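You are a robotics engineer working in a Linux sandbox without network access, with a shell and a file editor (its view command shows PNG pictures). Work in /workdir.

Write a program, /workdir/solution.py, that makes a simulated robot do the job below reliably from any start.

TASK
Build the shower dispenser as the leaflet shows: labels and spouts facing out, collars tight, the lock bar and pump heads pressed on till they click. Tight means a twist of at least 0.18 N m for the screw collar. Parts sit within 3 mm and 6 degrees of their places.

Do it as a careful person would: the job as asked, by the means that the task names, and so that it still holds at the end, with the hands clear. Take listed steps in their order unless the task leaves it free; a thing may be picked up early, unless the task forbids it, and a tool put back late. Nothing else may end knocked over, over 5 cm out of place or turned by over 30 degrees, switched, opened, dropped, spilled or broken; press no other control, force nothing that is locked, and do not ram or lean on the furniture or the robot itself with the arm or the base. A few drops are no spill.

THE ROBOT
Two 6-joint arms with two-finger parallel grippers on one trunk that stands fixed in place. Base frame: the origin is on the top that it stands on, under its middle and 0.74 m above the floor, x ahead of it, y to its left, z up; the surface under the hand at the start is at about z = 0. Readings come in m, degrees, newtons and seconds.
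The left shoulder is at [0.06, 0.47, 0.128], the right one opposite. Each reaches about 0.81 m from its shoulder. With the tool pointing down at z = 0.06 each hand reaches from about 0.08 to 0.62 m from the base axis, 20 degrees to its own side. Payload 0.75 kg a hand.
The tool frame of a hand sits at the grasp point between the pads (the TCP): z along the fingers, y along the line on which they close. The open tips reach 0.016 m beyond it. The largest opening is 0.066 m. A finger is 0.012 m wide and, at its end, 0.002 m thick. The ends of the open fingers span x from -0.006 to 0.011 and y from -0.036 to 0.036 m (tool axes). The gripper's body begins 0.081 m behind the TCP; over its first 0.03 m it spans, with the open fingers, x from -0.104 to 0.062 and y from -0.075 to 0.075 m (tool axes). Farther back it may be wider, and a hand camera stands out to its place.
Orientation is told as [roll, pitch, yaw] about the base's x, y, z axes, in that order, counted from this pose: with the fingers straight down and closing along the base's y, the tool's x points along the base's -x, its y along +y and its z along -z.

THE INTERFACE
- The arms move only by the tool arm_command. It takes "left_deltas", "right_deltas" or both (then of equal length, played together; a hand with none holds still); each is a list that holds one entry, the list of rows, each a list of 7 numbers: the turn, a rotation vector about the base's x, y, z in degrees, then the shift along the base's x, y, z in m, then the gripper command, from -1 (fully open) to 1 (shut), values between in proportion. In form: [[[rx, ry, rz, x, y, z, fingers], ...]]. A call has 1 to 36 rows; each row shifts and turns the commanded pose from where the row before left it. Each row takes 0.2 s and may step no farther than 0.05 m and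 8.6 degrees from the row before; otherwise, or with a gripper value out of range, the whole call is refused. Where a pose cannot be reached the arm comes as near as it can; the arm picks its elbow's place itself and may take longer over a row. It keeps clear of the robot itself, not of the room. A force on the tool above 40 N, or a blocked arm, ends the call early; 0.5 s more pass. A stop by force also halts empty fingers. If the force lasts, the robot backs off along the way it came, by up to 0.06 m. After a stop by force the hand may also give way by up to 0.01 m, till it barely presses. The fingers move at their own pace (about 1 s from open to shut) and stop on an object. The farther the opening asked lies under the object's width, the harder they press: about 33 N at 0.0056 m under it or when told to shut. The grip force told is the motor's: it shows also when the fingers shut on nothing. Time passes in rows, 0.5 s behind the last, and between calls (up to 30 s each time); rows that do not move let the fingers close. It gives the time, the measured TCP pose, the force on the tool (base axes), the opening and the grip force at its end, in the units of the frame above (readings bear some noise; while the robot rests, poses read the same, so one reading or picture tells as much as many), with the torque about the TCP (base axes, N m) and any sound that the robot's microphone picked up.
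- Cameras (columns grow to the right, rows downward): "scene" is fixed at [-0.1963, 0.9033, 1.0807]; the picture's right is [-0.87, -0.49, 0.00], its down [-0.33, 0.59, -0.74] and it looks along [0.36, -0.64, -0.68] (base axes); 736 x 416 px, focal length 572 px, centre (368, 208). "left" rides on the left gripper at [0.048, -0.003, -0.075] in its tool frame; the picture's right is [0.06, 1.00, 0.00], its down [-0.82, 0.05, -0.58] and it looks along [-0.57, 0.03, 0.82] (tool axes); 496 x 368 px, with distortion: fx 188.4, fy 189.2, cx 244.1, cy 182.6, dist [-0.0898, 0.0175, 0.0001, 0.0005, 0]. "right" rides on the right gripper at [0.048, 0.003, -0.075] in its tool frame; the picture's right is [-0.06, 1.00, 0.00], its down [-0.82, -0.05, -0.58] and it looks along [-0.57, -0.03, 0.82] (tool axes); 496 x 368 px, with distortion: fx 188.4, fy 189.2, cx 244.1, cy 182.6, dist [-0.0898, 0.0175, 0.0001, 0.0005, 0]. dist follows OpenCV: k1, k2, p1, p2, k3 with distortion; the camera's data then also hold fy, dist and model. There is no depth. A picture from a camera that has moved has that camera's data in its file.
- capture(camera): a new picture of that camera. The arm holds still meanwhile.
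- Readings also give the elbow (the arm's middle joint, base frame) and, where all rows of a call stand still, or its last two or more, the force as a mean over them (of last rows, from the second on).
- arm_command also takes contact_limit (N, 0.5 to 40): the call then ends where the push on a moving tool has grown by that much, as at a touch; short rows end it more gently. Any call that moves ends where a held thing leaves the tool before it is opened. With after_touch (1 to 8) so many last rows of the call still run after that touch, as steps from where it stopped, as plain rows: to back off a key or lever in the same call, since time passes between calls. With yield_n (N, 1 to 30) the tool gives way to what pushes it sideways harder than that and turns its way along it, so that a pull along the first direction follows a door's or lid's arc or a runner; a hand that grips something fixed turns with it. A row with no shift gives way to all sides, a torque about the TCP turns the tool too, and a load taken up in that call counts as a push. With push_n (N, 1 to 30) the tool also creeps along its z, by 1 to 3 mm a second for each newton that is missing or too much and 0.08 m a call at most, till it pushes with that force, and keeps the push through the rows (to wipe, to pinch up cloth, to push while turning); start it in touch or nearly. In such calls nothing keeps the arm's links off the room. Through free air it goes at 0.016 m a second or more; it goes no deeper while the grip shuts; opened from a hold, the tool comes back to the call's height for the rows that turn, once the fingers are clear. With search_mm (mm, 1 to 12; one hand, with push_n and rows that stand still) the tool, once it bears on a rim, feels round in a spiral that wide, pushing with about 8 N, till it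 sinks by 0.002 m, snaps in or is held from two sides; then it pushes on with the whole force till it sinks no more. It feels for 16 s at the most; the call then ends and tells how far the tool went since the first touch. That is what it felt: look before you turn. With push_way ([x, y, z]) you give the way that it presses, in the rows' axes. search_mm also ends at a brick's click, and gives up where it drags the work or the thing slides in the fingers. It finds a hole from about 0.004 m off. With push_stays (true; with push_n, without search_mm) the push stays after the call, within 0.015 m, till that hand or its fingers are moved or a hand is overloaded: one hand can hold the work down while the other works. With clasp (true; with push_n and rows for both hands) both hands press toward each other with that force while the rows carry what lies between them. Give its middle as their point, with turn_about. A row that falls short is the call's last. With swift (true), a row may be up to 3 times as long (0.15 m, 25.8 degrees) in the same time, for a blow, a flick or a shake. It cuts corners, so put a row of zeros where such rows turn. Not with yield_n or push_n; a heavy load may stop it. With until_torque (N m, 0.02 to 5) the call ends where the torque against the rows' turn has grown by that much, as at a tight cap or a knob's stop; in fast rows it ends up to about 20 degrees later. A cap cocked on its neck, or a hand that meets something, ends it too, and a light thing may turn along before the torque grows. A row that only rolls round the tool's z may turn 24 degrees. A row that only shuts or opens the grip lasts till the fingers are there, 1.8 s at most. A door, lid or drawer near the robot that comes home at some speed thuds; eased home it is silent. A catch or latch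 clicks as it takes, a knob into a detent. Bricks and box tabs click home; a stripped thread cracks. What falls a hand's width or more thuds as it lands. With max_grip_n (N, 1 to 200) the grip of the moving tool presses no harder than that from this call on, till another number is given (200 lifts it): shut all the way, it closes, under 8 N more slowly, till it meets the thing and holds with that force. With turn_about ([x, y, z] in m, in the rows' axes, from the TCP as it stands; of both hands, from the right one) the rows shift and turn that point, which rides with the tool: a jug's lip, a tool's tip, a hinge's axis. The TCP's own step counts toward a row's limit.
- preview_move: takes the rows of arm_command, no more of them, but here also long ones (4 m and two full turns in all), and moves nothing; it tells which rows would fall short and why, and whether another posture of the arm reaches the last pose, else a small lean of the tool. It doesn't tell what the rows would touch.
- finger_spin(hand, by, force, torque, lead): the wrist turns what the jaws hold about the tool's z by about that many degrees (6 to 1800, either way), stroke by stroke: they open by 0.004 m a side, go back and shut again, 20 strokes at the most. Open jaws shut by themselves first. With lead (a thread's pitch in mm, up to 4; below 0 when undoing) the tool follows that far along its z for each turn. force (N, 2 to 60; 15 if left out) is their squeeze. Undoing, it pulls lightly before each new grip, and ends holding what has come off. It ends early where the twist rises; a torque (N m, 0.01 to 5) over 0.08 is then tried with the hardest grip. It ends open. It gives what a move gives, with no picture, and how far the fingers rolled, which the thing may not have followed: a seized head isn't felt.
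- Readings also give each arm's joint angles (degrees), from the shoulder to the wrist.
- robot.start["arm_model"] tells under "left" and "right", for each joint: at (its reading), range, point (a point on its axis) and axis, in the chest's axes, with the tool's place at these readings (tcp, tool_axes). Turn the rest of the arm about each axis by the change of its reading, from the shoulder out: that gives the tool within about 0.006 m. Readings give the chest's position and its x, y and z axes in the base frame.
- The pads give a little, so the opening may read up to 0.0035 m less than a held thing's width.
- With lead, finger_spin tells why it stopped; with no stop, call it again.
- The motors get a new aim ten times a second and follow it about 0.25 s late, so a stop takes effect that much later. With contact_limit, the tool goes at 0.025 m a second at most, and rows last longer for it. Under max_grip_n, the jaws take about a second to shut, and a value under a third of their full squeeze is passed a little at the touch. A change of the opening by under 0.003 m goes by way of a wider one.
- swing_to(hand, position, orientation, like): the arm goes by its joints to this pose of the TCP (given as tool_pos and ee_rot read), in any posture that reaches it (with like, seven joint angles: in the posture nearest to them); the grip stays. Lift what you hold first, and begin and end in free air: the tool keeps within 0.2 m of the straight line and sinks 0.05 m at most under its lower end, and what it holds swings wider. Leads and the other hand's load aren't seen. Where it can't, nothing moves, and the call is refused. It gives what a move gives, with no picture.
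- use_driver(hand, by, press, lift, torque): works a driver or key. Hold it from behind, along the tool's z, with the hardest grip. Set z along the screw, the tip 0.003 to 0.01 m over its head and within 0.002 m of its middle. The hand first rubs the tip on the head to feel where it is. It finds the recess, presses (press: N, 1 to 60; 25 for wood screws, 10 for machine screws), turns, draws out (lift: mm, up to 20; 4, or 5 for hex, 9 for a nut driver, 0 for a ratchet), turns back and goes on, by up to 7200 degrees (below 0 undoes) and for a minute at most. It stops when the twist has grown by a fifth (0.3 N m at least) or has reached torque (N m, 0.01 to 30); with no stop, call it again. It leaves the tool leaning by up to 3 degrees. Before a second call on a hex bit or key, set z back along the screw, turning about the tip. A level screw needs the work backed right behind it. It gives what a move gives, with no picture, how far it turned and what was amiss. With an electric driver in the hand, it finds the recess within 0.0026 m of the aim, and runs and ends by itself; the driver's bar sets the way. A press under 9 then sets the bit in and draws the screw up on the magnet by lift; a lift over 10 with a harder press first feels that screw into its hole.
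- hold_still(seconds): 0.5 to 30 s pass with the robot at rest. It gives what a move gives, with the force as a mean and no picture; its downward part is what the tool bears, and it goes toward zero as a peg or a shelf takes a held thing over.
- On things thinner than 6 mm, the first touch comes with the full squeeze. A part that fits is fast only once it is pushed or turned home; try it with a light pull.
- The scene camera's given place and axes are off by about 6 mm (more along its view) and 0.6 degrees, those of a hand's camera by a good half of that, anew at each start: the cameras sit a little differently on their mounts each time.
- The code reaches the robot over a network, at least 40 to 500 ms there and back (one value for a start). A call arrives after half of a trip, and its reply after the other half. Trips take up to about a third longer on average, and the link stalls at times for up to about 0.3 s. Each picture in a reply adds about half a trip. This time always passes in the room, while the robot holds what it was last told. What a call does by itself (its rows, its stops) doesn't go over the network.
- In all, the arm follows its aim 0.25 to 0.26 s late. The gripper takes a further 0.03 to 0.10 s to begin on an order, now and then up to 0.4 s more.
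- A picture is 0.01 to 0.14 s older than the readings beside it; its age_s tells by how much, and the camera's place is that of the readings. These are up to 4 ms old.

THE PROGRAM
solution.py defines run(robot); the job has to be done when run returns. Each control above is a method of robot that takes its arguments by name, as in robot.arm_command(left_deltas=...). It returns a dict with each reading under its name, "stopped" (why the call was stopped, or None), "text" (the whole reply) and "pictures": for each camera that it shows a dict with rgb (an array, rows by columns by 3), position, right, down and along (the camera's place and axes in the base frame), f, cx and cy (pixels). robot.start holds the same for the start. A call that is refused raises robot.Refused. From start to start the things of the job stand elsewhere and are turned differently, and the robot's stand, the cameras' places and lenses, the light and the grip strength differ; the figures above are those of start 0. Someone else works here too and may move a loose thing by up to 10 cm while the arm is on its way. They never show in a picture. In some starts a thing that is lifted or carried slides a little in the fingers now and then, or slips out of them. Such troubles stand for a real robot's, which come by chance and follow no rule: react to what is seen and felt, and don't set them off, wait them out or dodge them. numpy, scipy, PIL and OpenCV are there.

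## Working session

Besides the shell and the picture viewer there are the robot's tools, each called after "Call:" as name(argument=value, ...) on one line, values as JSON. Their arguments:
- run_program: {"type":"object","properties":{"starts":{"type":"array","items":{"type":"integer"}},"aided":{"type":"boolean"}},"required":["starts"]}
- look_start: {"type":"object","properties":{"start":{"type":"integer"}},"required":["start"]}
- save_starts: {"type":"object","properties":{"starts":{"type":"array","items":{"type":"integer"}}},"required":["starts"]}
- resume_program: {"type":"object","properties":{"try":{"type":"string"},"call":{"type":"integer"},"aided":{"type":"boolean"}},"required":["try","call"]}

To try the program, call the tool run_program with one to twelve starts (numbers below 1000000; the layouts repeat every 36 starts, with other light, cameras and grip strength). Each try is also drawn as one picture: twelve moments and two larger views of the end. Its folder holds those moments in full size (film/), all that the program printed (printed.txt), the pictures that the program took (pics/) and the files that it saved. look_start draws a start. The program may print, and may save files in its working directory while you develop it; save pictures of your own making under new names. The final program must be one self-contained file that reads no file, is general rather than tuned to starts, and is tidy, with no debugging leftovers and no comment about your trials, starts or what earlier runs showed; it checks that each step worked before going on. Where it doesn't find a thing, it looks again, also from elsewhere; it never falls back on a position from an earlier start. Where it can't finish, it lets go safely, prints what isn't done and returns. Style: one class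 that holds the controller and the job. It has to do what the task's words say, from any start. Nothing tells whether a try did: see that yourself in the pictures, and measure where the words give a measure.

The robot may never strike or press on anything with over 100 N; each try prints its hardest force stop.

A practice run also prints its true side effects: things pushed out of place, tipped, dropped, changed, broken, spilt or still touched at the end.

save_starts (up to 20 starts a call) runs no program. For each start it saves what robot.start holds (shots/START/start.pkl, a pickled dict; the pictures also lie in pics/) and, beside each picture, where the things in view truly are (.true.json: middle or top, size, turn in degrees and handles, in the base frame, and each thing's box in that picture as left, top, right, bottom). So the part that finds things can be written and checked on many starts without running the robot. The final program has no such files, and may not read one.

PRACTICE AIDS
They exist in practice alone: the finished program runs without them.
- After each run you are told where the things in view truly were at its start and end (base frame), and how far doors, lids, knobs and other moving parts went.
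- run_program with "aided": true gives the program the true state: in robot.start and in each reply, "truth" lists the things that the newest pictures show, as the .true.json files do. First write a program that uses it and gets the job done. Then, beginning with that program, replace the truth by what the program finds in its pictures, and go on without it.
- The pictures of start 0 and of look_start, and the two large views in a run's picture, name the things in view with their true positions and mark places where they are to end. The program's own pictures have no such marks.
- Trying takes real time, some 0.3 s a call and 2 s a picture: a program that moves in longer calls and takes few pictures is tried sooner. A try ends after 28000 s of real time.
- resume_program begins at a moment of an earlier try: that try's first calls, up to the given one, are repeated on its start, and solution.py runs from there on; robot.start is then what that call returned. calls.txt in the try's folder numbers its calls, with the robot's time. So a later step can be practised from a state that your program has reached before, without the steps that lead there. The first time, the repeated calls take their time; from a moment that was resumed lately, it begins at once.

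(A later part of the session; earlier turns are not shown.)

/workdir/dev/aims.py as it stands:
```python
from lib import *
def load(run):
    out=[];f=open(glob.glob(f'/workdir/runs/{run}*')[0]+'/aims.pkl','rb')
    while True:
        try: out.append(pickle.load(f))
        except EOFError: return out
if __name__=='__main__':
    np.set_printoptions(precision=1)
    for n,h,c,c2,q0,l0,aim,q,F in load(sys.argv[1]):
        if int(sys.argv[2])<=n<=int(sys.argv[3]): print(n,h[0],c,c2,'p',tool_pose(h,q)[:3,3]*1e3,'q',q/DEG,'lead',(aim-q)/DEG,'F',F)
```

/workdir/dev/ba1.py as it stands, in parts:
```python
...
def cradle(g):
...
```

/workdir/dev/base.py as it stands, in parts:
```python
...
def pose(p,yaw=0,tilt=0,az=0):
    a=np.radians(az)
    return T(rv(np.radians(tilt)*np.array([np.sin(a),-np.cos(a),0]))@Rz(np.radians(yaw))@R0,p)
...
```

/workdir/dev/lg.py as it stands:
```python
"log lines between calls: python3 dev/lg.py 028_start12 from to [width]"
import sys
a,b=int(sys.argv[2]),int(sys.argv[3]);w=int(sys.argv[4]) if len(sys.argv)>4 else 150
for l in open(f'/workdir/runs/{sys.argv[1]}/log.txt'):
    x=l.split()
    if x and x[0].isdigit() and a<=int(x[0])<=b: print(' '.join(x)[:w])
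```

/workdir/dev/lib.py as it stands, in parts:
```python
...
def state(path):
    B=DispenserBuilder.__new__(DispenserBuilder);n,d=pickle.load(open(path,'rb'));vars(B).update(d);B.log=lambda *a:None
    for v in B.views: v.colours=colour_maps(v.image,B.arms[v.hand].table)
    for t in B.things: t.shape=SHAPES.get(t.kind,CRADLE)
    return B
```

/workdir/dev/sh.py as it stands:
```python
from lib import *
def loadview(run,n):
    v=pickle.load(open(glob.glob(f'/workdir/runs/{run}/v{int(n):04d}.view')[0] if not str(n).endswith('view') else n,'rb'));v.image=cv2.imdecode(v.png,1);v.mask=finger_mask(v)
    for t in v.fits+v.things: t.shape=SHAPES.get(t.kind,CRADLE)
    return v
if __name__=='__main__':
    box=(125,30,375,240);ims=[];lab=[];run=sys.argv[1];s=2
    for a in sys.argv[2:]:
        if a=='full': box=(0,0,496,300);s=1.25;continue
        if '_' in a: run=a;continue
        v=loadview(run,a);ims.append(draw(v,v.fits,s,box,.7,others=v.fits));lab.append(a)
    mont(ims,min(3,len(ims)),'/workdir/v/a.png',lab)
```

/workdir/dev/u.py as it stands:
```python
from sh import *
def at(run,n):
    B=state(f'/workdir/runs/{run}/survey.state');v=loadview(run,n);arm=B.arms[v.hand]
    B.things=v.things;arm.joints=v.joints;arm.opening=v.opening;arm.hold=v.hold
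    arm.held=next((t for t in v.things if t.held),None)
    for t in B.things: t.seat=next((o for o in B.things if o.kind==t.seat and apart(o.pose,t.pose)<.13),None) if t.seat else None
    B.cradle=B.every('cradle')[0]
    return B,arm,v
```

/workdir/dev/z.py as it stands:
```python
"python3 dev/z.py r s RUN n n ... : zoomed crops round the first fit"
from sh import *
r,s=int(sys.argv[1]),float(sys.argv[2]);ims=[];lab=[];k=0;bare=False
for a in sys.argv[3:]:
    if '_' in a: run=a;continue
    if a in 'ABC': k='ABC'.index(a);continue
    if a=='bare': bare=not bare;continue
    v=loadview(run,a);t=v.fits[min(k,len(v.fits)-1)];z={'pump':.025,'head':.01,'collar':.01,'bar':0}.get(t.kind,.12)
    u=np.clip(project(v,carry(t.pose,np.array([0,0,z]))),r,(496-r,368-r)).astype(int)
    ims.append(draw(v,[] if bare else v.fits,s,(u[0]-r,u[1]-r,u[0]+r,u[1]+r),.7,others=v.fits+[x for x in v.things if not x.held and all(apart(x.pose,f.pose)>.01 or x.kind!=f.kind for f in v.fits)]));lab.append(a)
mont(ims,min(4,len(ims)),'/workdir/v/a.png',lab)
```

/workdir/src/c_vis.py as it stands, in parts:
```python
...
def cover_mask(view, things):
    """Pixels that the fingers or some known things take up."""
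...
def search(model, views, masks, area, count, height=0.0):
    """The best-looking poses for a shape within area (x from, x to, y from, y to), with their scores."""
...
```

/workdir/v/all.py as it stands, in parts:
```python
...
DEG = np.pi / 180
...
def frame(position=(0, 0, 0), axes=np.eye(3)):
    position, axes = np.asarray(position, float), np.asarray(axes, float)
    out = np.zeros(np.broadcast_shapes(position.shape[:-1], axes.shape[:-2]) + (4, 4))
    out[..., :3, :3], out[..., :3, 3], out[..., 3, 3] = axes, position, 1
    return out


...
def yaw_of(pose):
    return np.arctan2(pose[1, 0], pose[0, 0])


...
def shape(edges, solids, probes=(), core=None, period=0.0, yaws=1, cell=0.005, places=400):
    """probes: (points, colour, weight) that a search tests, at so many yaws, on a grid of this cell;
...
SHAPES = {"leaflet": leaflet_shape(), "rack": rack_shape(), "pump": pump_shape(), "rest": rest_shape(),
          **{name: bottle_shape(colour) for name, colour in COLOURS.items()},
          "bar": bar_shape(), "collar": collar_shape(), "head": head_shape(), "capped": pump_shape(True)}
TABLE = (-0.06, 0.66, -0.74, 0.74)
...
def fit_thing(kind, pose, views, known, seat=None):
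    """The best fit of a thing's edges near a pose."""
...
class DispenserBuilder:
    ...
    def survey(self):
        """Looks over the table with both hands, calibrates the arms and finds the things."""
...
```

```bash
cd /workdir/dev; sed -n '/^def cover_mask/,$p' ../src/c_vis.py | cut -c1-170; cat > t.py <<'E'
from u import *
for r in sorted(glob.glob('/workdir/runs/02[78]_start*/log.txt')): print(r.split('/')[3],[l.split(' m')[-1].strip() for l in open(r) if ' add rest' in l],end='; ')
B=state('/workdir/runs/028_start20/survey.state');known=B.things
masks=[cover_mask(v,known) for v in B.views]
for g in search(SHAPES['rest'],B.views,masks,TABLE,4):
    t=fit_thing('rest',g.pose,B.views,known);print(g.pose[:3,3],yaw_of(g.pose)/DEG,g.score,t.pose[:3,3],t.match,t.seen)
t=fit_thing('rest',B.cradle.pose@frame((-.06,.32,0)),B.views,known);print(t.pose[:3,3],t.match,t.seen,len(t.shape.edges))
E
python3 t.py
```

```text
def cover_mask(view, things):
    """Pixels that the fingers or some known things take up."""
    mask = np.zeros_like(view.mask)
    for thing in things:
        for corners in thing.shape.hulls:
            paint_hull(view, mask, carry(thing.pose, corners))
    return cv2.dilate(mask, np.ones((5, 5))) | view.mask


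def log_colours(image):
    return np.log(cv2.GaussianBlur(image.astype(np.float32), (0, 0), 0.8) + 10)


def table_colour(image):
    """Log colour of the bluish table, from the part of a picture above the fingers."""
    colours = log_colours(image)[:135:2, 40:-40:2].reshape(-1, 3)
    warmth = colours[:, 0] - colours[:, 2]
    return np.median(colours[warmth < np.quantile(warmth, 0.5)], 0)


def ramp(value, low, high):
    return np.clip((value - low) / (high - low), 0, 1)


def colour_maps(image, table):
    """How well each pixel (0 to 255) fits each colour of the job, judged against the table's, and its warmth."""
    red, green, blue = np.moveaxis(log_colours(image) - table.astype(np.float32), -1, 0)
    warmth, greenness = red - blue, green - (red + blue) / 2
    bluish = ramp(warmth, 0.19, 0.09)
    is_green = ramp(greenness, 0.1, 0.2) * ramp(warmth, 0.4, 0.3)
    plain = (1 - bluish) * ramp(warmth, 0.68, 0.55) * (1 - is_green)
    on_table = bluish * (1 - is_green)
    light = green - np.median(green[on_table > 0.5]) if (on_table > 0.5).any() else green
    dark = ramp(light, -0.3, -0.55)
    shine = ramp(light, 0.3, 0.5) * ramp(warmth, 0.68, 0.55) * (1 - is_green)
    maps = dict(table=on_table * (1 - shine), plain=np.maximum(plain, shine), green=is_green, dark=dark * (1 - is_green),
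                pale=np.maximum(plain * ramp(light, -0.6, -0.3), shine),
                wood=ramp(warmth, 0.55, 0.68) * ramp(warmth, 1.45, 1.2), orange=ramp(warmth, 0.7, 1.1))
    return {"warmth": warmth.astype(np.float16), **{name: (255 * one).astype(np.uint8) for name, one in maps.items()}}


def edge_points(edges, pose, eye):
    """Edge samples in the base frame as seen from the eye: points, directions, outward normals."""
    points, along, outward = carry(pose, edges[:, :3]), edges[:, 3:6] @ pose[:3, :3].T, edges[:, 6:9] @ pose[:3, :3].T
    radius = edges[:, 9:10]
    sight = eye - points
    sight -= along * (sight * along).sum(1, keepdims=True)
    span = np.linalg.norm(sight, axis=1, keepdims=True) + 1e-9
    sideways = np.cross(along, sight / span) * np.sign(radius)
    sine = np.minimum(np.abs(radius) / span, 0.99)
    points = points + np.abs(radius) * (sideways * np.sqrt(1 - sine ** 2) + sight / span * sine)
    return points, along, np.where(radius != 0, sideways, outward)


def trace_edges(view, points, along, outward, contrast, reach):
    """Looks across each edge for the picture's own edge: its offset in pixels, normal and weight."""
    pixels = project(view, points)
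    tangent = unit(project(view, points + along * 1e-4) - pixels)
    normal = tangent[:, ::-1] * (-1, 1)
    normal *= np.where(((project(view, points + outward * 1e-4) - pixels) * normal).sum(1) < 0, -1, 1)[:, None]
    steps = np.arange(-2 * int(reach + 2), 2 * int(reach + 2) + 1) * 0.5
    grid = (pixels[:, None, None] + steps[:, None, None] * normal[:, None, None]
            + np.array([-1.0, 0, 1])[:, None] * tangent[:, None, None]).reshape(len(pixels), -1, 2)
    profile = cv2.remap(view.image.astype(np.float32), grid.astype(np.float32), None, cv2.INTER_CUBIC,
                        borderMode=cv2.BORDER_REPLICATE)
    profile = profile.reshape(len(pixels), len(steps), 3, 3).mean(2)
    slope = (profile[:, 3:] + profile[:, 2:-1] - profile[:, 1:-2] - profile[:, :-3]) / 2
    steps = steps[1:-2] + 0.25
    grey = slope.mean(2)
    strength = np.hypot(np.where(contrast[:, None] == 0, grey, np.maximum(-contrast[:, None] * grey, 0)),
                        2 * np.linalg.norm(slope - grey[..., None], axis=2))
    peak = (strength[:, 1:-1] >= strength[:, :-2]) & (strength[:, 1:-1] > strength[:, 2:])
    merit = peak * np.sqrt(strength[:, 1:-1]) * np.exp(-0.5 * (steps[1:-1] / (0.6 * reach)) ** 2)
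    row, best = np.arange(len(pixels)), merit.argmax(1) + 1
    before, at, after = strength[row, best - 1], strength[row, best], strength[row, best + 1]
    offset = steps[best] + 0.25 * (before - after) / np.minimum(before - 2 * at + after, -1e-6)
    weight = ramp(at, 2, 10) * (np.abs(offset) < reach) * (merit.max(1) > 0)
    return np.clip(offset, -reach, reach), normal, weight


def fit_pose(thing, views, slack, others=(), reaches=(5, 3.5, 2.5, 2, 1.5), prior=None, masked=True):
    """Fits a thing's edges to pictures, within slack (three turns, three shifts) of a prior pose.

    Gives the pose, its covariance, the number of edge samples in view, the share that fit (match) and how
    many more fit than not (proof). For these two, samples that crowd together in a picture count as one.
    """
    edges, pose = thing.shape.edges, thing.pose
    prior = pose if prior is None else prior
    stiffness = np.diag(1 / np.asarray(slack, float) ** 2) if np.ndim(slack) == 1 else np.linalg.inv(slack)
    blockers = gather(others)
    in_view = []
    for view in views:
        points = edge_points(edges, pose, view.pose[:3, 3])[0]
        pixels = project(view, points)
        free = read_map(view.mask, pixels) == 0 if masked else (pixels[:, 1] > 4) & (pixels[:, 1] < len(view.mask) - 4)
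        if free.any():
            free[free] = ~hidden_by(blockers, view.pose[:3, 3], points[free])
        in_view.append(np.flatnonzero(free))
    seen = tried = matched = 0
    information = stiffness
    for reach in reaches:
        information, pull = stiffness.copy(), stiffness @ step_between(pose, prior)
        own = gather([Record(shape=thing.shape, pose=pose)])
        seen = tried = matched = 0
        for view, chosen in zip(views, in_view):
            if len(chosen) < 4:
                continue
            points, along, outward = edge_points(edges[chosen], pose, view.pose[:3, 3])
            keep = ~hidden_by(own, view.pose[:3, 3], points)
            if not keep.any():
                continue
            points = points[keep]
            offset, normal, weight = trace_edges(view, points, along[keep], outward[keep], edges[chosen[keep], 10], reach)
            pixels = project(view, points)
            gain = ((project(view, points + 1e-5 * np.eye(3)[:, None]) - pixels) * normal).sum(-1).T / 1e-5
            slope = np.c_[np.cross(points - pose[:3, 3], gain), gain]
            trust = weight / (1 + (offset / (0.3 * reach)) ** 2)
            information += slope.T @ (slope * trust[:, None])
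            pull += slope.T @ (trust * offset)
            shares = 1 / ramp(cdist(pixels, pixels), 6, 0).sum(1)
            seen, tried = seen + len(points), tried + shares.sum()
            matched += shares @ (np.minimum(3 * weight, 1) * (np.abs(offset) < 0.8))
        pose = nudged(pose, np.linalg.solve(information, pull))
    return Record(pose=pose, spread=np.linalg.inv(information), seen=seen, match=matched / max(tried, 1), proof=2 * matched - tried)


def colour_score(views, masks, probes, poses):
    """For each pose, how well the pictures' colours agree with a shape's probes (-1 to 1)."""
    total, weights = np.zeros(len(poses)), np.full(len(poses), 0.3)
    for view, mask in zip(views, masks):
        middle = project(view, poses[:, :3, 3])
        near = np.flatnonzero((np.abs(middle - view.centre) < view.centre + 60).all(1))
        agree, count = np.zeros(len(near)), np.zeros(len(near))
        for points, colour, weight in probes:
            pixels = project(view, carry(poses[near], points))
            free = 1 - read_map(mask, pixels)
            value = read_map(view.colours[colour.removeprefix("not ")], pixels)
            agree += weight * (free * (value / 127.5 - 1)).mean(1) * (-1 if colour.startswith("not ") else 1)
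            count += weight * free.mean(1)
        whole = sum(weight for _, _, weight in probes)
        weight = (count / whole) ** 2 * np.minimum(0.3 / np.linalg.norm(poses[near, :3, 3] - view.pose[:3, 3], axis=1), 1.5) ** 2
        total[near] += weight * agree / np.maximum(count, 1e-6)
        weights[near] += weight
    return total / weights


def search(model, views, masks, area, count, height=0.0):
    """The best-looking poses for a shape within area (x from, x to, y from, y to), with their scores."""
    cells = lattice(np.arange(area[0], area[1], model.cell), np.arange(area[2], area[3], model.cell), [height])
    for probes, most in (([(points[:1], *rest) for points, *rest in model.core], 6000), (model.core, model.places)):
        merit = colour_score(views, masks, probes, frame(cells))
        cells = cells[np.argsort(-merit)[:min(most, (merit > -0.1).sum())]]
    poses = upright(cells[:, None], between(-model.period / 2, model.period / 2, model.yaws)).reshape(-1, 4, 4)
    scores = colour_score(views, masks, model.probes, poses)
    best = []
    while len(best) < count and scores.max(initial=0) > 0.1:
        best.append(Record(pose=poses[scores.argmax()], score=scores.max()))
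        scores[np.linalg.norm(poses[:, :2, 3] - best[-1].pose[:2, 3], axis=1) < 0.02] = 0
    return best
027_start10 ['0.73/322']; 027_start12 ['0.79/235']; 027_start14 []; 027_start15 ['0.62/360']; 027_start16 []; 027_start17 ['0.80/256']; 027_start18 []; 027_start7 []; 028_start10 ['0.71/320']; 028_start12 ['0.77/235']; 028_start15 ['0.75/280']; 028_start18 ['0.69/323']; 028_start19 ['0.67/345']; 028_start20 []; 028_start23 ['0.76/258']; 028_start29 ['0.66/196']; [0.23 0.42 0.  ] 11.999999999999991 0.23515828887495333 [ 0.23  0.42 -0.  ] 0.2930746615581209 119
[0.24 0.28 0.  ] 0.0 0.16088659512760395 [ 0.24  0.28 -0.  ] 0.33383241687661047 281
[0.34 0.05 0.  ] 40.00000000000001 0.15152003949956 [0.35 0.05 0.  ] 0.3124019412408073 250
[0.24 0.37 0.  ] 15.999999999999996 0.1346166570416695 [0.24 0.37 0.  ] 0.22978572303137418 228
[ 0.24  0.32 -0.  ] 0.7734400529976072 258 48
```

```bash
cd /workdir/dev; grep -n "MOVE white\|MOVE green\|SETBACK" ../runs/028_start29/log.txt | cut -d: -f2- | cut -c1-100;  python3 lg.py 028_start29 100 200 135 | head -70; echo;  python3 lg.py 028_start15 448 500 170 | head -24
```

```text
99 MOVE white left 0.2 l10 y330 z134.5 l10 y330 z134.5  t 197
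147 SETBACK the white does not go into its place 271.5
166 MOVE white left 0.4 l10 y285 z134.5 l10 y285 z134.5  t 306
203 MOVE green left 0.3 l10 y15 z134.5 l10 y15 z134.5  t 361
934 SETBACK the head is not where it was 1509.8
102 sight/reach_for white m0.91/80 [ 0. -0.1 -0.5] [-0.2 0.3 0.2] T [0.426, 0.42, 0.071] y-91 t0 z0.0 1.0
104 sight/reach_for white m0.90/79 [-0. -0.1 -0.2] [ 0. -0.1 0.1] T [0.426, 0.42, 0.071] y-91 t0 z0.0 1.1
108 lower (1.7 13.0) (0.4 -0.1) [ 0. -0.7 2.8]
109 shut 25.9 32.2
111 held white m0.87/67 [-0.1 0. -0.2] [-0.1 -0.1 0.2] T [0.427, 0.421, 0.102] y-90 t0 z0.031 32.8
115 held white m0.70/66 [ 0.7 2.6 -0.2] [-7.7 2.4 1.3] T [0.3, 0.098, 0.132] y-85 t1 z0.062 65.4
115 sight/approach cradle m0.92/158 [ 0. 0. -0.] [-0.1 0.1 0.1] 0.1
117 held white m0.64/66 [-0.9 0.1 1.3] [-1. -1.9 0.8] T [0.306, 0.097, 0.127] y-85 t2 z0.056 60.7
122 lower (0.9 17.8) (5.2 16.3) [ 2.1 -1.4 10.4]
126 held white m0.69/66 [ 0.3 2.5 -0. ] [-6. 0.8 0.2] T [0.296, 0.104, 0.128] y-86 t2 z0.057 61.5
126 sight/approach cradle m0.95/136 [ 0.1 -0.1 -0. ] [-0.2 0.1 0.3] 0.3
128 held white m0.56/64 [-0.1 0.2 0. ] [-0.9 -0.1 0.3] T [0.309, 0.097, 0.125] y-86 t4 z0.053 58.7
135 lower (1.3 19.1) (3.0 14.3) [-0.7 -0.6 11.9]
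139 held white m0.70/54 [-0.9 -4. -1.3] [ 8.2 -1.6 1. ] T [0.294, 0.107, 0.128] y-86 t3 z0.056 62.6
139 sight/approach cradle m0.92/148 [-0. -0. -0.] [-0. 0. 0.4] 0.4
141 held white m0.70/64 [1.3 4.3 0.8] [-9.3 2.6 0.2] T [0.305, 0.099, 0.124] y-85 t2 z0.053 58.6
145 lower (0.7 17.0) (1.0 15.4) [ 3.2 -5.6 7. ]
147 SETBACK the white does not go into its place 271.5
151 held white m0.53/65 [-0.2 -0. 0.6] [ 0.1 -0.7 -0.3] T [0.21, 0.055, 0.108] y-154 t4 z0.036 42.0
155 lower (0.4 13.4) (3.0 8.1) [ 2.4 -2.4 9.7]
159 sight/confirm white m0.32/80 [-0.1 0.2 3. ] [ 0.3 -1. -0.1] T [0.209, 0.036, 0.071] y-154 t0 z0.0 -0.1
159 look_at confirm
161 sight/confirm white m0.30/80 [-0. 0.1 2.5] [ 1.4 -0.2 0.1] T [0.209, 0.036, 0.071] y-154 t0 z0.0 0.1
164 look_at seek
166 add white [204.5 34.8 -0.1] 28 0 m0.78/77 T [0.209, 0.036, 0.071] y-154 t0 z0.0
166 MOVE white left 0.4 l10 y285 z134.5 l10 y285 z134.5 t 306
168 sight/reach_for white m0.87/66 [ 0.1 -0. -1.6] [-0.3 0.4 0.2] T [0.209, 0.036, 0.071] y-154 t0 z0.0 0.1
170 sight/reach_for white m0.86/64 [ 0. 0.1 -0.4] [0.1 0.2 0.4] T [0.209, 0.036, 0.071] y-154 t0 z0.0 0.5
173 lower (1.2 9.4) (1.0 -0.5) [ 0.7 -1. 2. ]
174 shut 25.3 32.1
176 held white m0.89/50 [-0. -0. -0.] [0.2 0.1 0.2] T [0.21, 0.037, 0.101] y-154 t0 z0.03 30.4
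179 held white m0.83/49 [-0. 0.4 0.8] [-1. 0.3 0.5] T [0.301, 0.1, 0.132] y-90 t0 z0.062 62.8
179 sight/approach cradle m0.92/54 [ 0. -0. -0.1] [0. 0.2 0.5] 0.5
181 held white m0.81/50 [-0.1 0.1 0.2] [-0.2 0. 0.3] T [0.301, 0.101, 0.129] y-90 t1 z0.058 59.4
191 lower (1.1 18.3) (0.7 -2.6) [ 2.1 -2.8 0.6]
192 held white m0.77/50 [-0.1 0.3 0. ] [-0.8 0.2 0.6] T [0.301, 0.1, 0.101] y-91 t1 z0.03 32.4
196 lower (1.4 6.1) (2.0 3.6) [-0.5 0. 13.9]
196 feel white True 0 (2.0 2.6) [-2. -0.3 2.6]
200 sight/confirm white m0.79/60 [0.6 0.3 2.3] [ 0.1 -0.1 0.6] T [0.301, 0.099, 0.079] y-90 t0 z0.008 7.6
200 look_at face

448 shut 33.2 12.5
449 # arm_command {'stopped': 'stopped in row 21 (right hand): the held thing left the tool'}
449 roll 252 129 [ 1.8 -10.3 4.5] [-1.2 -4.4 0.3] tq 0.02 lead 0.0
452 roll -10 -10 [0.2 0.3 0.7] [-0.8 -1.4 0.4] tq 0.00 lead -0.2
453 sight/grip_collar collar m0.39/27 [0.7 1.7 0. ] [ 1.7 -0.7 -0.9] T [0.305, -0.024, 0.148] y-77 t5 z0.137 136.2
456 # arm_command {'stopped': 'stopped in row 3 (right hand): the force on the tool passed its limit at 46 N (the readings are from after the stop)'}
460 # arm_command {'stopped': 'stopped in row 1 (right hand): the force on the tool passed its limit at 47 N (the readings are from after the stop)'}
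460 shut 35.8 1.5
462 roll 42 42 [-17.5 6. 2. ] [-11.5 -11.4 4.6] tq 0.12 lead 0.3
465 roll -155 -155 [2.2 0.6 1.9] [-1. -2.3 0.5] tq -0.08 lead -0.6
466 sight/grip_collar collar m0.33/27 [ 0.6 -0.3 0.8] [-1.8 -2.1 0.8] T [0.292, -0.034, 0.147] y-77 t4 z0.137 137.9
469 # arm_command {'stopped': 'stopped in row 3 (right hand): the force on the tool passed its limit at 40 N (the readings are from after the stop)'}
472 shut 33.0 12.7
473 # arm_command {'stopped': 'stopped in row 9 (right hand): the torque grew by the amount asked'}
473 roll 252 44 [-3.2 1.9 1.1] [-0.7 -1.4 0.5] tq -0.01 lead 0.0
476 roll -10 -10 [0.4 0.7 1. ] [1. 4.3 0.8] tq -0.02 lead -0.2
477 sight/grip_collar collar m0.75/48 [ 0.1 -0.1 1.9] [-1. 0.1 0.2] T [0.3, -0.031, 0.146] y-76 t0 z0.137 137.4
481 shut 32.2 32.8
482 # arm_command {'stopped': 'stopped in row 12 (right hand): the torque grew by the amount asked'}
482 roll 42 10 [ 0.2 0.3 -0. ] [-1.1 -3.1 0.1] tq -0.02 lead 0.0
483 # arm_command {'stopped': 'stopped in row 6 (right hand): the torque grew by the amount asked'}
483 roll 24 2 [-0.3 0.3 0.1] [-0.9 -2.9 0.1] tq 0.02 lead 0.0
487 sight/confirm collar m0.78/32 [ 0.3 -0.2 -2.7] [-0.1 -0.2 -1. ] T [0.3, -0.032, 0.146] y-82 t0 z0.137 136.4
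487 MOVE collar right 0.0 l-0 y40 z11.5 l-0 y60 z11.5 t 929
```

```bash
cd /workdir/dev; python3 lg.py 028_start15 415 449 150; python3 aims.py 028_start15 444 472 2>&1 | cut -c1-190 | head -30; python3 z.py 90 2.4 028_start15 $(python3 lg.py 028_start15 425 448 | grep grip_collar | tail -1 | cut -d' ' -f1) 453 466 477
```

```text
415 lower (1.0 10.3) (1.0 0.2) [0. 1.6 2.6]
416 sight/grip_collar collar m0.66/50 [ 0.5 -0.7 0.7] [0.2 0.2 0.4] T [0.301, -0.032, 0.152] y-67 t0 z0.143 143.3
422 shut 32.3 12.8
423 roll 252 251 [ 2.2 1.3 -1.9] [3.6 7.2 8.7] tq 0.06 lead 1.1
426 roll -252 -252 [0.6 0.2 0.5] [-0.6 -2.3 -1.8] tq 0.00 lead -0.3
427 sight/grip_collar collar m0.84/54 [ 0.4 -0.9 1.7] [ 0.4 -1.3 0.2] T [0.301, -0.033, 0.15] y43 t0 z0.141 141.5
428 shut 33.3 12.4
429 roll 252 252 [ 0.2 0.9 -1.9] [-0.5 -1.9 -0.2] tq 0.04 lead 0.2
432 roll -252 -252 [-0.1 0.1 0.8] [-1.5 -2.9 -2.2] tq 0.00 lead -0.2
433 sight/grip_collar collar m0.80/52 [ 0.4 -0.7 -2.9] [-1.1 1. -0.2] T [0.3, -0.032, 0.148] y152 t0 z0.139 139.2
436 shut 32.7 12.7
437 roll 252 251 [-1.2 1.7 -0.2] [-0.4 0.3 -5.2] tq 0.15 lead 1.1
440 roll -252 -252 [0.6 0.7 1.2] [1.8 3.8 2. ] tq -0.02 lead -0.1
441 sight/grip_collar collar m0.74/53 [ 0.8 -0.8 -1.6] [ 0.6 0.6 -0.6] T [0.3, -0.032, 0.146] y-78 t0 z0.137 137.2
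448 shut 33.2 12.5
449 # arm_command {'stopped': 'stopped in row 21 (right hand): the held thing left the tool'}
449 roll 252 129 [ 1.8 -10.3 4.5] [-1.2 -4.4 0.3] tq 0.02 lead 0.0
444 r correct settle p [294.5 -20.3 149.5] q [  63.6   28.8   63.6   -3.    84.7 -127.1] lead [-0.2 -1.3 -0.8  0.1  0.  -0.3] F [0.6 1.  0. ]
445 r correct settle p [295.7 -19.9 150.3] q [  63.5   28.8   63.5   -3.    84.5 -127.2] lead [-0.2 -1.6 -0.9  0.1  0.2 -0.2] F [ 0.9  3.1 -1.6]
446 r correct settle p [295.7 -19.9 150.7] q [  63.5   28.7   63.6   -2.9   84.5 -127.2] lead [-0.2 -1.6 -1.   0.1  0.4 -0.1] F [ 1.2  2.1 -2.1]
447 r correct settle p [295.7 -19.8 151.3] q [  63.5   28.8   63.4   -2.9   84.6 -127.2] lead [-0.2 -1.6 -0.9  0.1  0.4  0. ] F [-0.1  1.3 -2.2]
449 r follow roll p [297.7 -30.5 157.1] q [62.8 28.3 63.1 -2.9 87.3  1.3] lead [  0.5  -1.1  -0.9   0.3  -2.  123.4] F [-1.2 -4.4  0.3]
452 r follow roll p [316.8 -42.3 158.1] q [ 60.5  28.2  63.   -3.6  87.6 -10.3] lead [ 0.1 -0.8 -0.6  0.  -0.1 -0.2] F [-0.8 -1.4  0.4]
454 r correct settle p [315.9 -35.7 158.6] q [ 60.8  28.7  62.1  -3.4  87.2 -10.5] lead [ 1.8  0.4 -0.2  0.9 -1.6  2.1] F [ -2.8 -14.2  14.9]
455 r correct settle p [317.1 -34.1 158.7] q [ 60.8  28.8  62.   -3.4  86.7 -10.4] lead [ 3.5  1.   0.3  1.7 -2.5  3.9] F [ -1.5 -23.1  21.7]
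456 r correct settle p [319.1 -37.4 159.2] q [ 60.4  28.3  62.6  -3.3  86.5 -11. ] lead [ 5.6  2.1  0.   2.3 -3.4  6.4] F [ -5.6 -11.6  -3. ]
457 r correct settle p [319.7 -35.3 159.3] q [ 60.5  28.4  62.4  -3.4  86.1 -10.1] lead [ 2.   0.8  0.3  1.1 -0.9  1.4] F [ -1.5 -15.5   9.3]
458 r correct settle p [320.  -33.8 159.2] q [60.5 28.4 62.6 -3.3 85.5 -9.8] lead [ 3.9  1.6  0.4  1.8 -1.2  2.7] F [  0.3 -18.1  18.1]
459 r correct settle p [319.4 -32.9 159.2] q [60.6 28.5 62.4 -3.3 85.5 -9.1] lead [ 5.7  2.4  0.8  2.5 -1.8  3.4] F [  3.1 -25.4  26.5]
462 r follow roll p [297.5 -28.1 161. ] q [63.1 28.2 62.5 -3.4 87.3 32.4] lead [-2.2 -0.1  0.4  0.3 -1.5  0.3] F [-11.5 -11.4   4.6]
465 r follow roll p [313.6 -47.1 165.5] q [  60.8   27.9   62.1   -4.2   90.1 -126.4] lead [ 0.3 -0.8 -0.2 -0.  -0.2 -0.6] F [-1.  -2.3  0.5]
467 r correct settle p [313.9 -33.2 163.9] q [  61.3   28.1   62.2   -3.7   86.6 -124.4] lead [ 1.6  0.8  0.9  0.9 -0.3 -0.1] F [ 4.3 -2.5 17.8]
468 r correct settle p [314.4 -31.  163.3] q [  61.2   27.6   63.1   -3.4   85.  -123.6] lead [ 3.1  2.   1.1  1.4 -0.1 -0.2] F [ 6.2 -6.2 27.9]
469 r correct settle p [308.4 -28.  150.4] q [  61.8   28.4   64.2   -3.    84.1 -123. ] lead [ 4.   2.1  0.8  1.6  0.1 -0.9] F [-1.7 -4.3 -0.5]
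470 r correct settle p [298.1 -21.2 151.5] q [  63.    28.5   63.8   -2.5   84.1 -123.5] lead [ 0.1 -0.1  0.1 -0.1 -0.1 -0.1] F [1.1 3.  1.4]
471 r correct settle p [294.9 -20.2 151.4] q [  63.5   28.4   63.9   -2.6   84.2 -123.6] lead [-0.  -0.   0.1 -0.1  0.1 -0.1] F [0.2 0.3 0.2]
```

View /workdir/v/a.png

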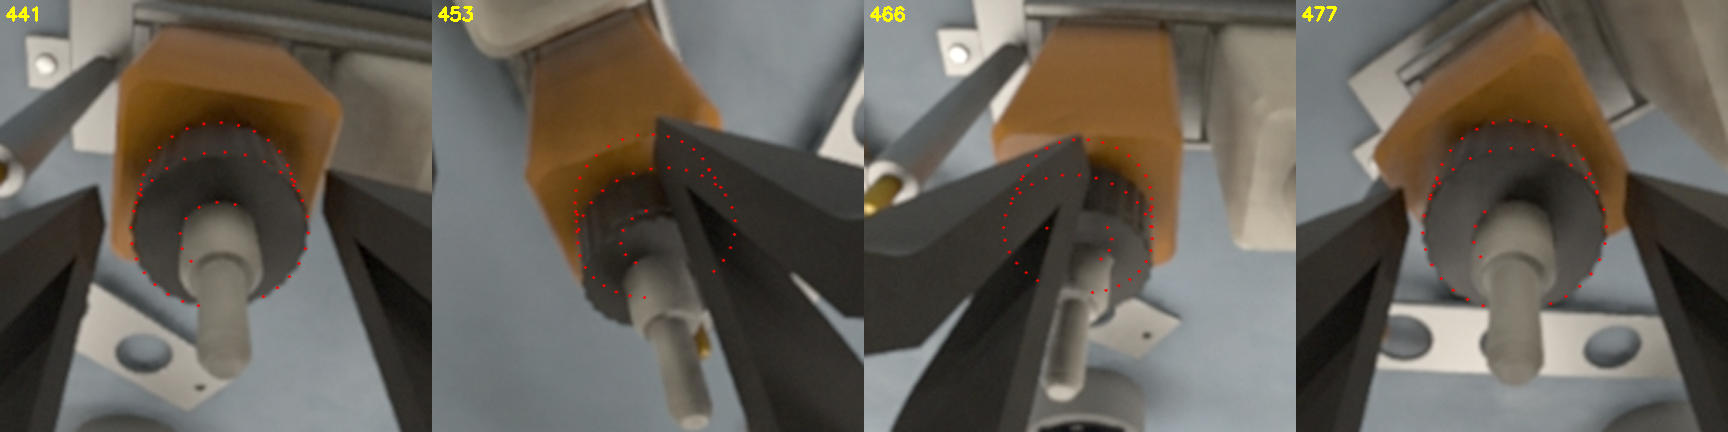

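```bash
cd /workdir/dev; cat > st.py <<'E'
"collar strokes: python3 st.py 02[78]"
import sys,glob,re,numpy as np
for d in sorted(glob.glob(f'/workdir/runs/{sys.argv[1]}_start*/log.txt')):
    o=[]
    for l in open(d):
        m=re.match(r'\d+ roll (\S+) (\S+) \[(.*?)\] \[(.*?)\] tq (\S+)',l)
        if m and float(m[1])>0:
            s=np.array(m[3].split(),float);o.append('%s%s/%s/%.0f'%('' if float(m[1])>100 else 't',m[2],m[5].replace('0.','.'),np.linalg.norm(s[:2])))
        if ' MOVE collar' in l and o: print(d.split('start')[1][:2],' '.join(o));o=[]
    if o: print(d.split('start')[1][:2],' '.join(o))
E
python3 st.py '02[78]'
```

```text
10 249/.05/1 249/.07/1 234/.03/1 t3/.02/0 t1/.05/0
10 250/.03/1 250/.05/1 227/.00/3 t9/-.01/1 t1/.02/0
10 249/.04/2 249/.06/1 248/.24/1 4/-.07/1 t7/.04/1 t1/.06/0
14 249/.05/2 249/.07/1 230/-.06/2 t7/-.01/1 t16/-.01/1
14 252/.01/1 253/.02/2 252/.12/3 3/.01/1 t39/.46/4 t22/.29/4
14 251/.05/0 252/.05/1 227/-.02/1 t3/-.02/0 t6/.02/1
15 252/.03/2 99/.02/0 252/.03/2 248/.00/13 t4/.01/1 t1/.04/0
15 251/.02/1 251/.03/1 231/.00/2 t8/.00/1 t0/.02/0
15 251/.03/1 251/.00/1 232/-.01/1 t6/.06/0 t1/-.04/0
16 251/.05/1 251/.04/2 230/.01/1 t39/.41/4 t23/.21/3 2/-.01/1 t7/.07/1 t5/.02/1
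16 250/.03/2 249/.02/1 231/.00/1 t12/.07/0 t22/.32/4
16 252/.04/1 252/.04/1 233/.02/1 t6/.01/0 t21/.02/1
17 248/.07/1 248/.02/1 206/-.04/1 t34/.06/1 t22/.37/1
17 248/.06/2 249/.07/0 231/-.02/1 t5/.01/1 t2/-.01/0
17 248/.04/2 247/.07/0 232/-.02/2 t7/.06/1 t17/.03/1
18 250/.08/1 250/.04/1 238/.00/1 t6/.04/0 t2/.01/0
18 248/.03/2 249/.04/1 247/.11/1 12/-.01/1 t40/.29/6 t9/.00/9 42/.01/1 t16/-.01/2 t2/.06/0
18 252/.03/0 252/.04/2 230/-.04/1 t7/.00/0 t7/.01/1
7/ 251/.03/1 251/.08/1 227/.02/1 t9/-.01/1 t1/-.01/0
7/ 249/.01/1 249/.01/2 236/.04/1 t7/-.02/0 t9/.03/1
7/ 248/.03/1 248/.05/1 230/-.02/1 t6/.01/0 t8/.00/1
10 249/.00/1 249/.08/1 230/-.01/1 t10/.04/0 t1/.07/0
10 250/.05/1 250/.07/2 235/.00/1 t7/-.03/0 t21/.41/1
10 249/-.01/2 249/.06/2 230/-.02/1 t10/-.04/0 t4/.00/0
12 248/.03/1 247/.08/2 235/.01/1 t7/.01/0 t5/.01/0
12 248/.03/3 247/.07/2 247/.12/1 2/-.04/0 t9/.04/0 t1/.00/0
12 252/.06/1 252/.07/0 222/.01/1 t10/-.04/1 t20/.56/3
15 251/.06/3 252/.04/1 251/.15/2 129/.02/10 t42/.12/18 44/-.01/4 t10/-.02/0 t2/.02/0
15 251/.01/1 251/.04/2 249/.21/3 1/-.02/1 t40/.34/7 t24/.05/8 5/.01/1 t9/-.02/1 t1/-.02/0
15 251/.05/1 251/.06/2 225/-.02/2 t15/-.02/1 t1/-.02/0
18 249/.02/3 250/.05/1 230/-.06/1 t22/-.02/1 t1/.00/0
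18 248/.03/2 249/.04/1 248/-.01/2 t4/.02/0 t21/.49/1
18 252/.04/2 252/.01/0 234/.02/0 t40/.32/4 t21/.40/3
19 249/.07/1 249/.03/0 248/.21/1 3/.02/1 t17/.08/2 t1/.05/0
19 251/.06/3 251/.04/2 225/-.02/1 t11/.00/1 t3/-.02/0
19 250/.01/0 250/.05/1 65/-.02/0 165/-.01/3 t22/.03/2 t1/.02/0
20 251/.01/2 251/.06/0 227/-.06/1 t9/.02/0 t9/.03/1
20 250/.06/2 238/.00/2 249/.25/2 10/.00/3 t17/.02/1 t7/.08/0
20 249/.04/1 249/.01/3 233/-.01/2 t8/.03/0 t1/.04/0
23 250/.06/1 249/.03/3 248/.31/1 2/.00/0 t27/.01/3 t0/.05/0
23 249/.05/1 248/.05/1 233/.00/1 t4/.02/0 t4/.06/0
29 252/.06/1 252/.05/0 224/.01/1 t15/.02/0 t21/.41/1
29 252/.03/1 252/.05/1 223/.00/0 t37/.72/1 t22/.26/1 1/-.01/1 t11/.02/3 t2/.01/1
29 252/.02/2 252/.04/1 232/.02/2 t7/-.01/0 t1/-.02/0
```

```bash
cd /workdir/dev; cat hb.py | cut -c1-260; cat ed.py; sed -n '/^def head_shape/,/^def rest_shape/p' ../src/b_shape.py; grep -n "SLIDE\b" ../src/*.py
```

```text
"benchmark of the held fit: python3 hb.py kinds count"
from sh import *
import re
np.set_printoptions(precision=1)
B=DispenserBuilder.__new__(DispenserBuilder);B.random=np.random.default_rng(0);rng=np.random.default_rng(1)
def cases(kinds):
    out=[]
    for d in sorted(glob.glob('/workdir/runs/02[5789]_start*')):
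        for l in open(d+'/log.txt'):
            m=re.match(r'(\d+) held (\w+) m([\d.]+)/\d+ \[(.*?)\] \[(.*?)\] (.*)',l)
            if m and m[2] in kinds and re.search(r' t[01] ',m[6]) and np.linalg.norm(np.array(m[4].split(),float))<1.2 and np.linalg.norm(np.array(m[5].split(),float))<1.5: out.append((d.split('/')[-1],int(m[1]),m[2]))
    return out
def go(v,kind,pose):
    t=Record(kind=kind,shape=SHAPES[kind],pose=pose);arm=Record(held=t,hold=inverse(v.tool)@pose);f=B.sight_held(arm,v);return t.pose,f
if __name__=='__main__':
  kinds=sys.argv[1].split(',');C=cases(kinds);res={}
  for k in rng.permutation(len(C))[:int(sys.argv[2])]:
    run,n,kind=C[k];v=loadview(run,n);true=[f for f in v.fits if f.kind==kind][0].pose;pin=v.tool@frame(PINCH)
    for name,dz,sw in (('none',0,0),('down',rng.uniform(2,9),rng.normal(0,1)),('swing',rng.uniform(0,4),rng.choice([-1,1])*rng.uniform(4,24))):
        start=raised(pin@frame((0,0,0),turn(1,sw*DEG))@inverse(pin)@true,dz/1e3);p,f=go(v,kind,start)
        e=step_between(true,p);ea,es=lean_of(inverse(true)@p)/DEG,np.linalg.norm(e[3:])*1e3;bad=ea>2 or es>2.5
        res.setdefault(name,[]).append(bad)
        if bad and len(sys.argv)>3: print(run,n,kind,name,'dz%.1f sw%.1f lean%.0f'%(dz,sw,np.arcsin(-(inverse(true)@v.tool)[2,0])/DEG),'err %.1f deg %.1f mm m%.2f'%(ea,es,f.match))
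  print(kinds,{k:(sum(x),len(x)) for k,x in res.items()})
  if 'green' in kinds:
    for run,n,kind in (('027_start12',152,'green'),('027_start15',72,'orange'),('027_start17',72,'orange')):
        v=loadview(run,n);p,f=go(v,kind,v.tool@v.hold);d=step_between(v.tool@v.hold,p);print(run,n,d[:3]/DEG,d[3:]*1e3,'m%.2f'%f.match)
def rep(f,a,b,n=1):
    p='/workdir/src/'+f;s=open(p).read();assert s.count(a)>=1 and (n==0 or s.count(a)==n),(f,a,s.count(a));open(p,'w').write(s.replace(a,b))
def cut(f,a,z,b):
    "replace from a up to (not including) z"
    p='/workdir/src/'+f;s=open(p).read();i=s.index(a);j=s.index(z,i+1) if z else len(s);open(p,'w').write(s[:i]+b+s[j:])
def head_shape():
    """Origin: the middle of its underside. The spout points along -x."""
    edges = [torus(0.0193, 0.0126, 0.0016, 32, (-2.75, 2.75)), rod((0, 0, 0.002), (0, 0, 0.015), 0.0109, 3),
             ring(0.0003, 0.0109, 20), rod((-0.014, 0, 0.018), (-0.036, 0, 0.018), 0.0032, 9),
             line((-0.0371, -0.002, 0.0188), (-0.0371, 0.002, 0.0188), 2, (-1, 0, 0))]
    solids = [cylinder(0.0109, 0, 0.019), cylinder(0.012, 0.0183, 0.0203), cylinder(0.009, 0.019, HEAD_TOP),
              block(0.0135, 0.0024, 0.0156, 0.0204, x=-0.0235)]
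    probes = [(np.r_[circle(0.018, 0.007, 6), [(0, 0, 0.006)]], "pale", 1),
              (between((-0.016, 0, 0.018), (-0.036, 0, 0.018), 4), "pale", 0.6),
              (np.r_[circle(0.012, 0.023, 8, arc=(-2.4, 2.4)), lattice([-0.03], [-0.012, 0.012], [0.018])], "table", 1)]
    return shape(edges, solids, probes, [(circle(0.018, 0.007, 4), "pale", 1), (circle(0.012, 0.023, 6), "table", 1)], 2 * np.pi, 24, 0.004, 800)


def bar_shape():
    """Origin: the middle of its underside."""
    edges = [rectangle(0.027, 0.132, z, 5, 20) for z in (0.0005, BAR_THICKNESS)]
    edges += [ring(z, 0.0195, 16, y=k * BAY_PITCH) for k in (-1, 0, 1) for z in (BAR_THICKNESS,)]
    edges += [ring(BAR_THICKNESS, 0.0038, 6, y=k * POST_Y) for k in (-1, 1)]
    solids = [block(0.00375, 0.132, 0, BAR_THICKNESS, x=k * 0.02325) for k in (-1, 1)]
    solids += [block(0.027, half, 0, BAR_THICKNESS, y=k * y) for k in (-1, 1) for half, y in ((0.0145, 0.034), (0.0143, 0.1018))]
    probes = [(np.r_[lattice([-0.018, 0.018], [-0.122, -0.1, -0.034, 0.034, 0.1, 0.122], [0.005]),
                     lattice([-0.023, 0.023], [-0.068, 0, 0.068], [0.005])], "plain", 1),
              (np.r_[lattice([-0.04, 0.04], np.linspace(-0.12, 0.12, 5), [0.003]),
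                     lattice([-0.015, 0.015], [-0.146, 0.146], [0.003])], "not plain", 0.8),
              (lattice([-0.008, 0.008], [-0.068, 0, 0.068], [0.005]), "not plain", 0.4)]
    return shape(edges, solids, probes, [(circle(0.005, 0.023, 8), "plain", 1), (circle(0.005, 0.008, 4), "not plain", 1)], np.pi, 60, 0.004, 500)


def rest_shape():
```

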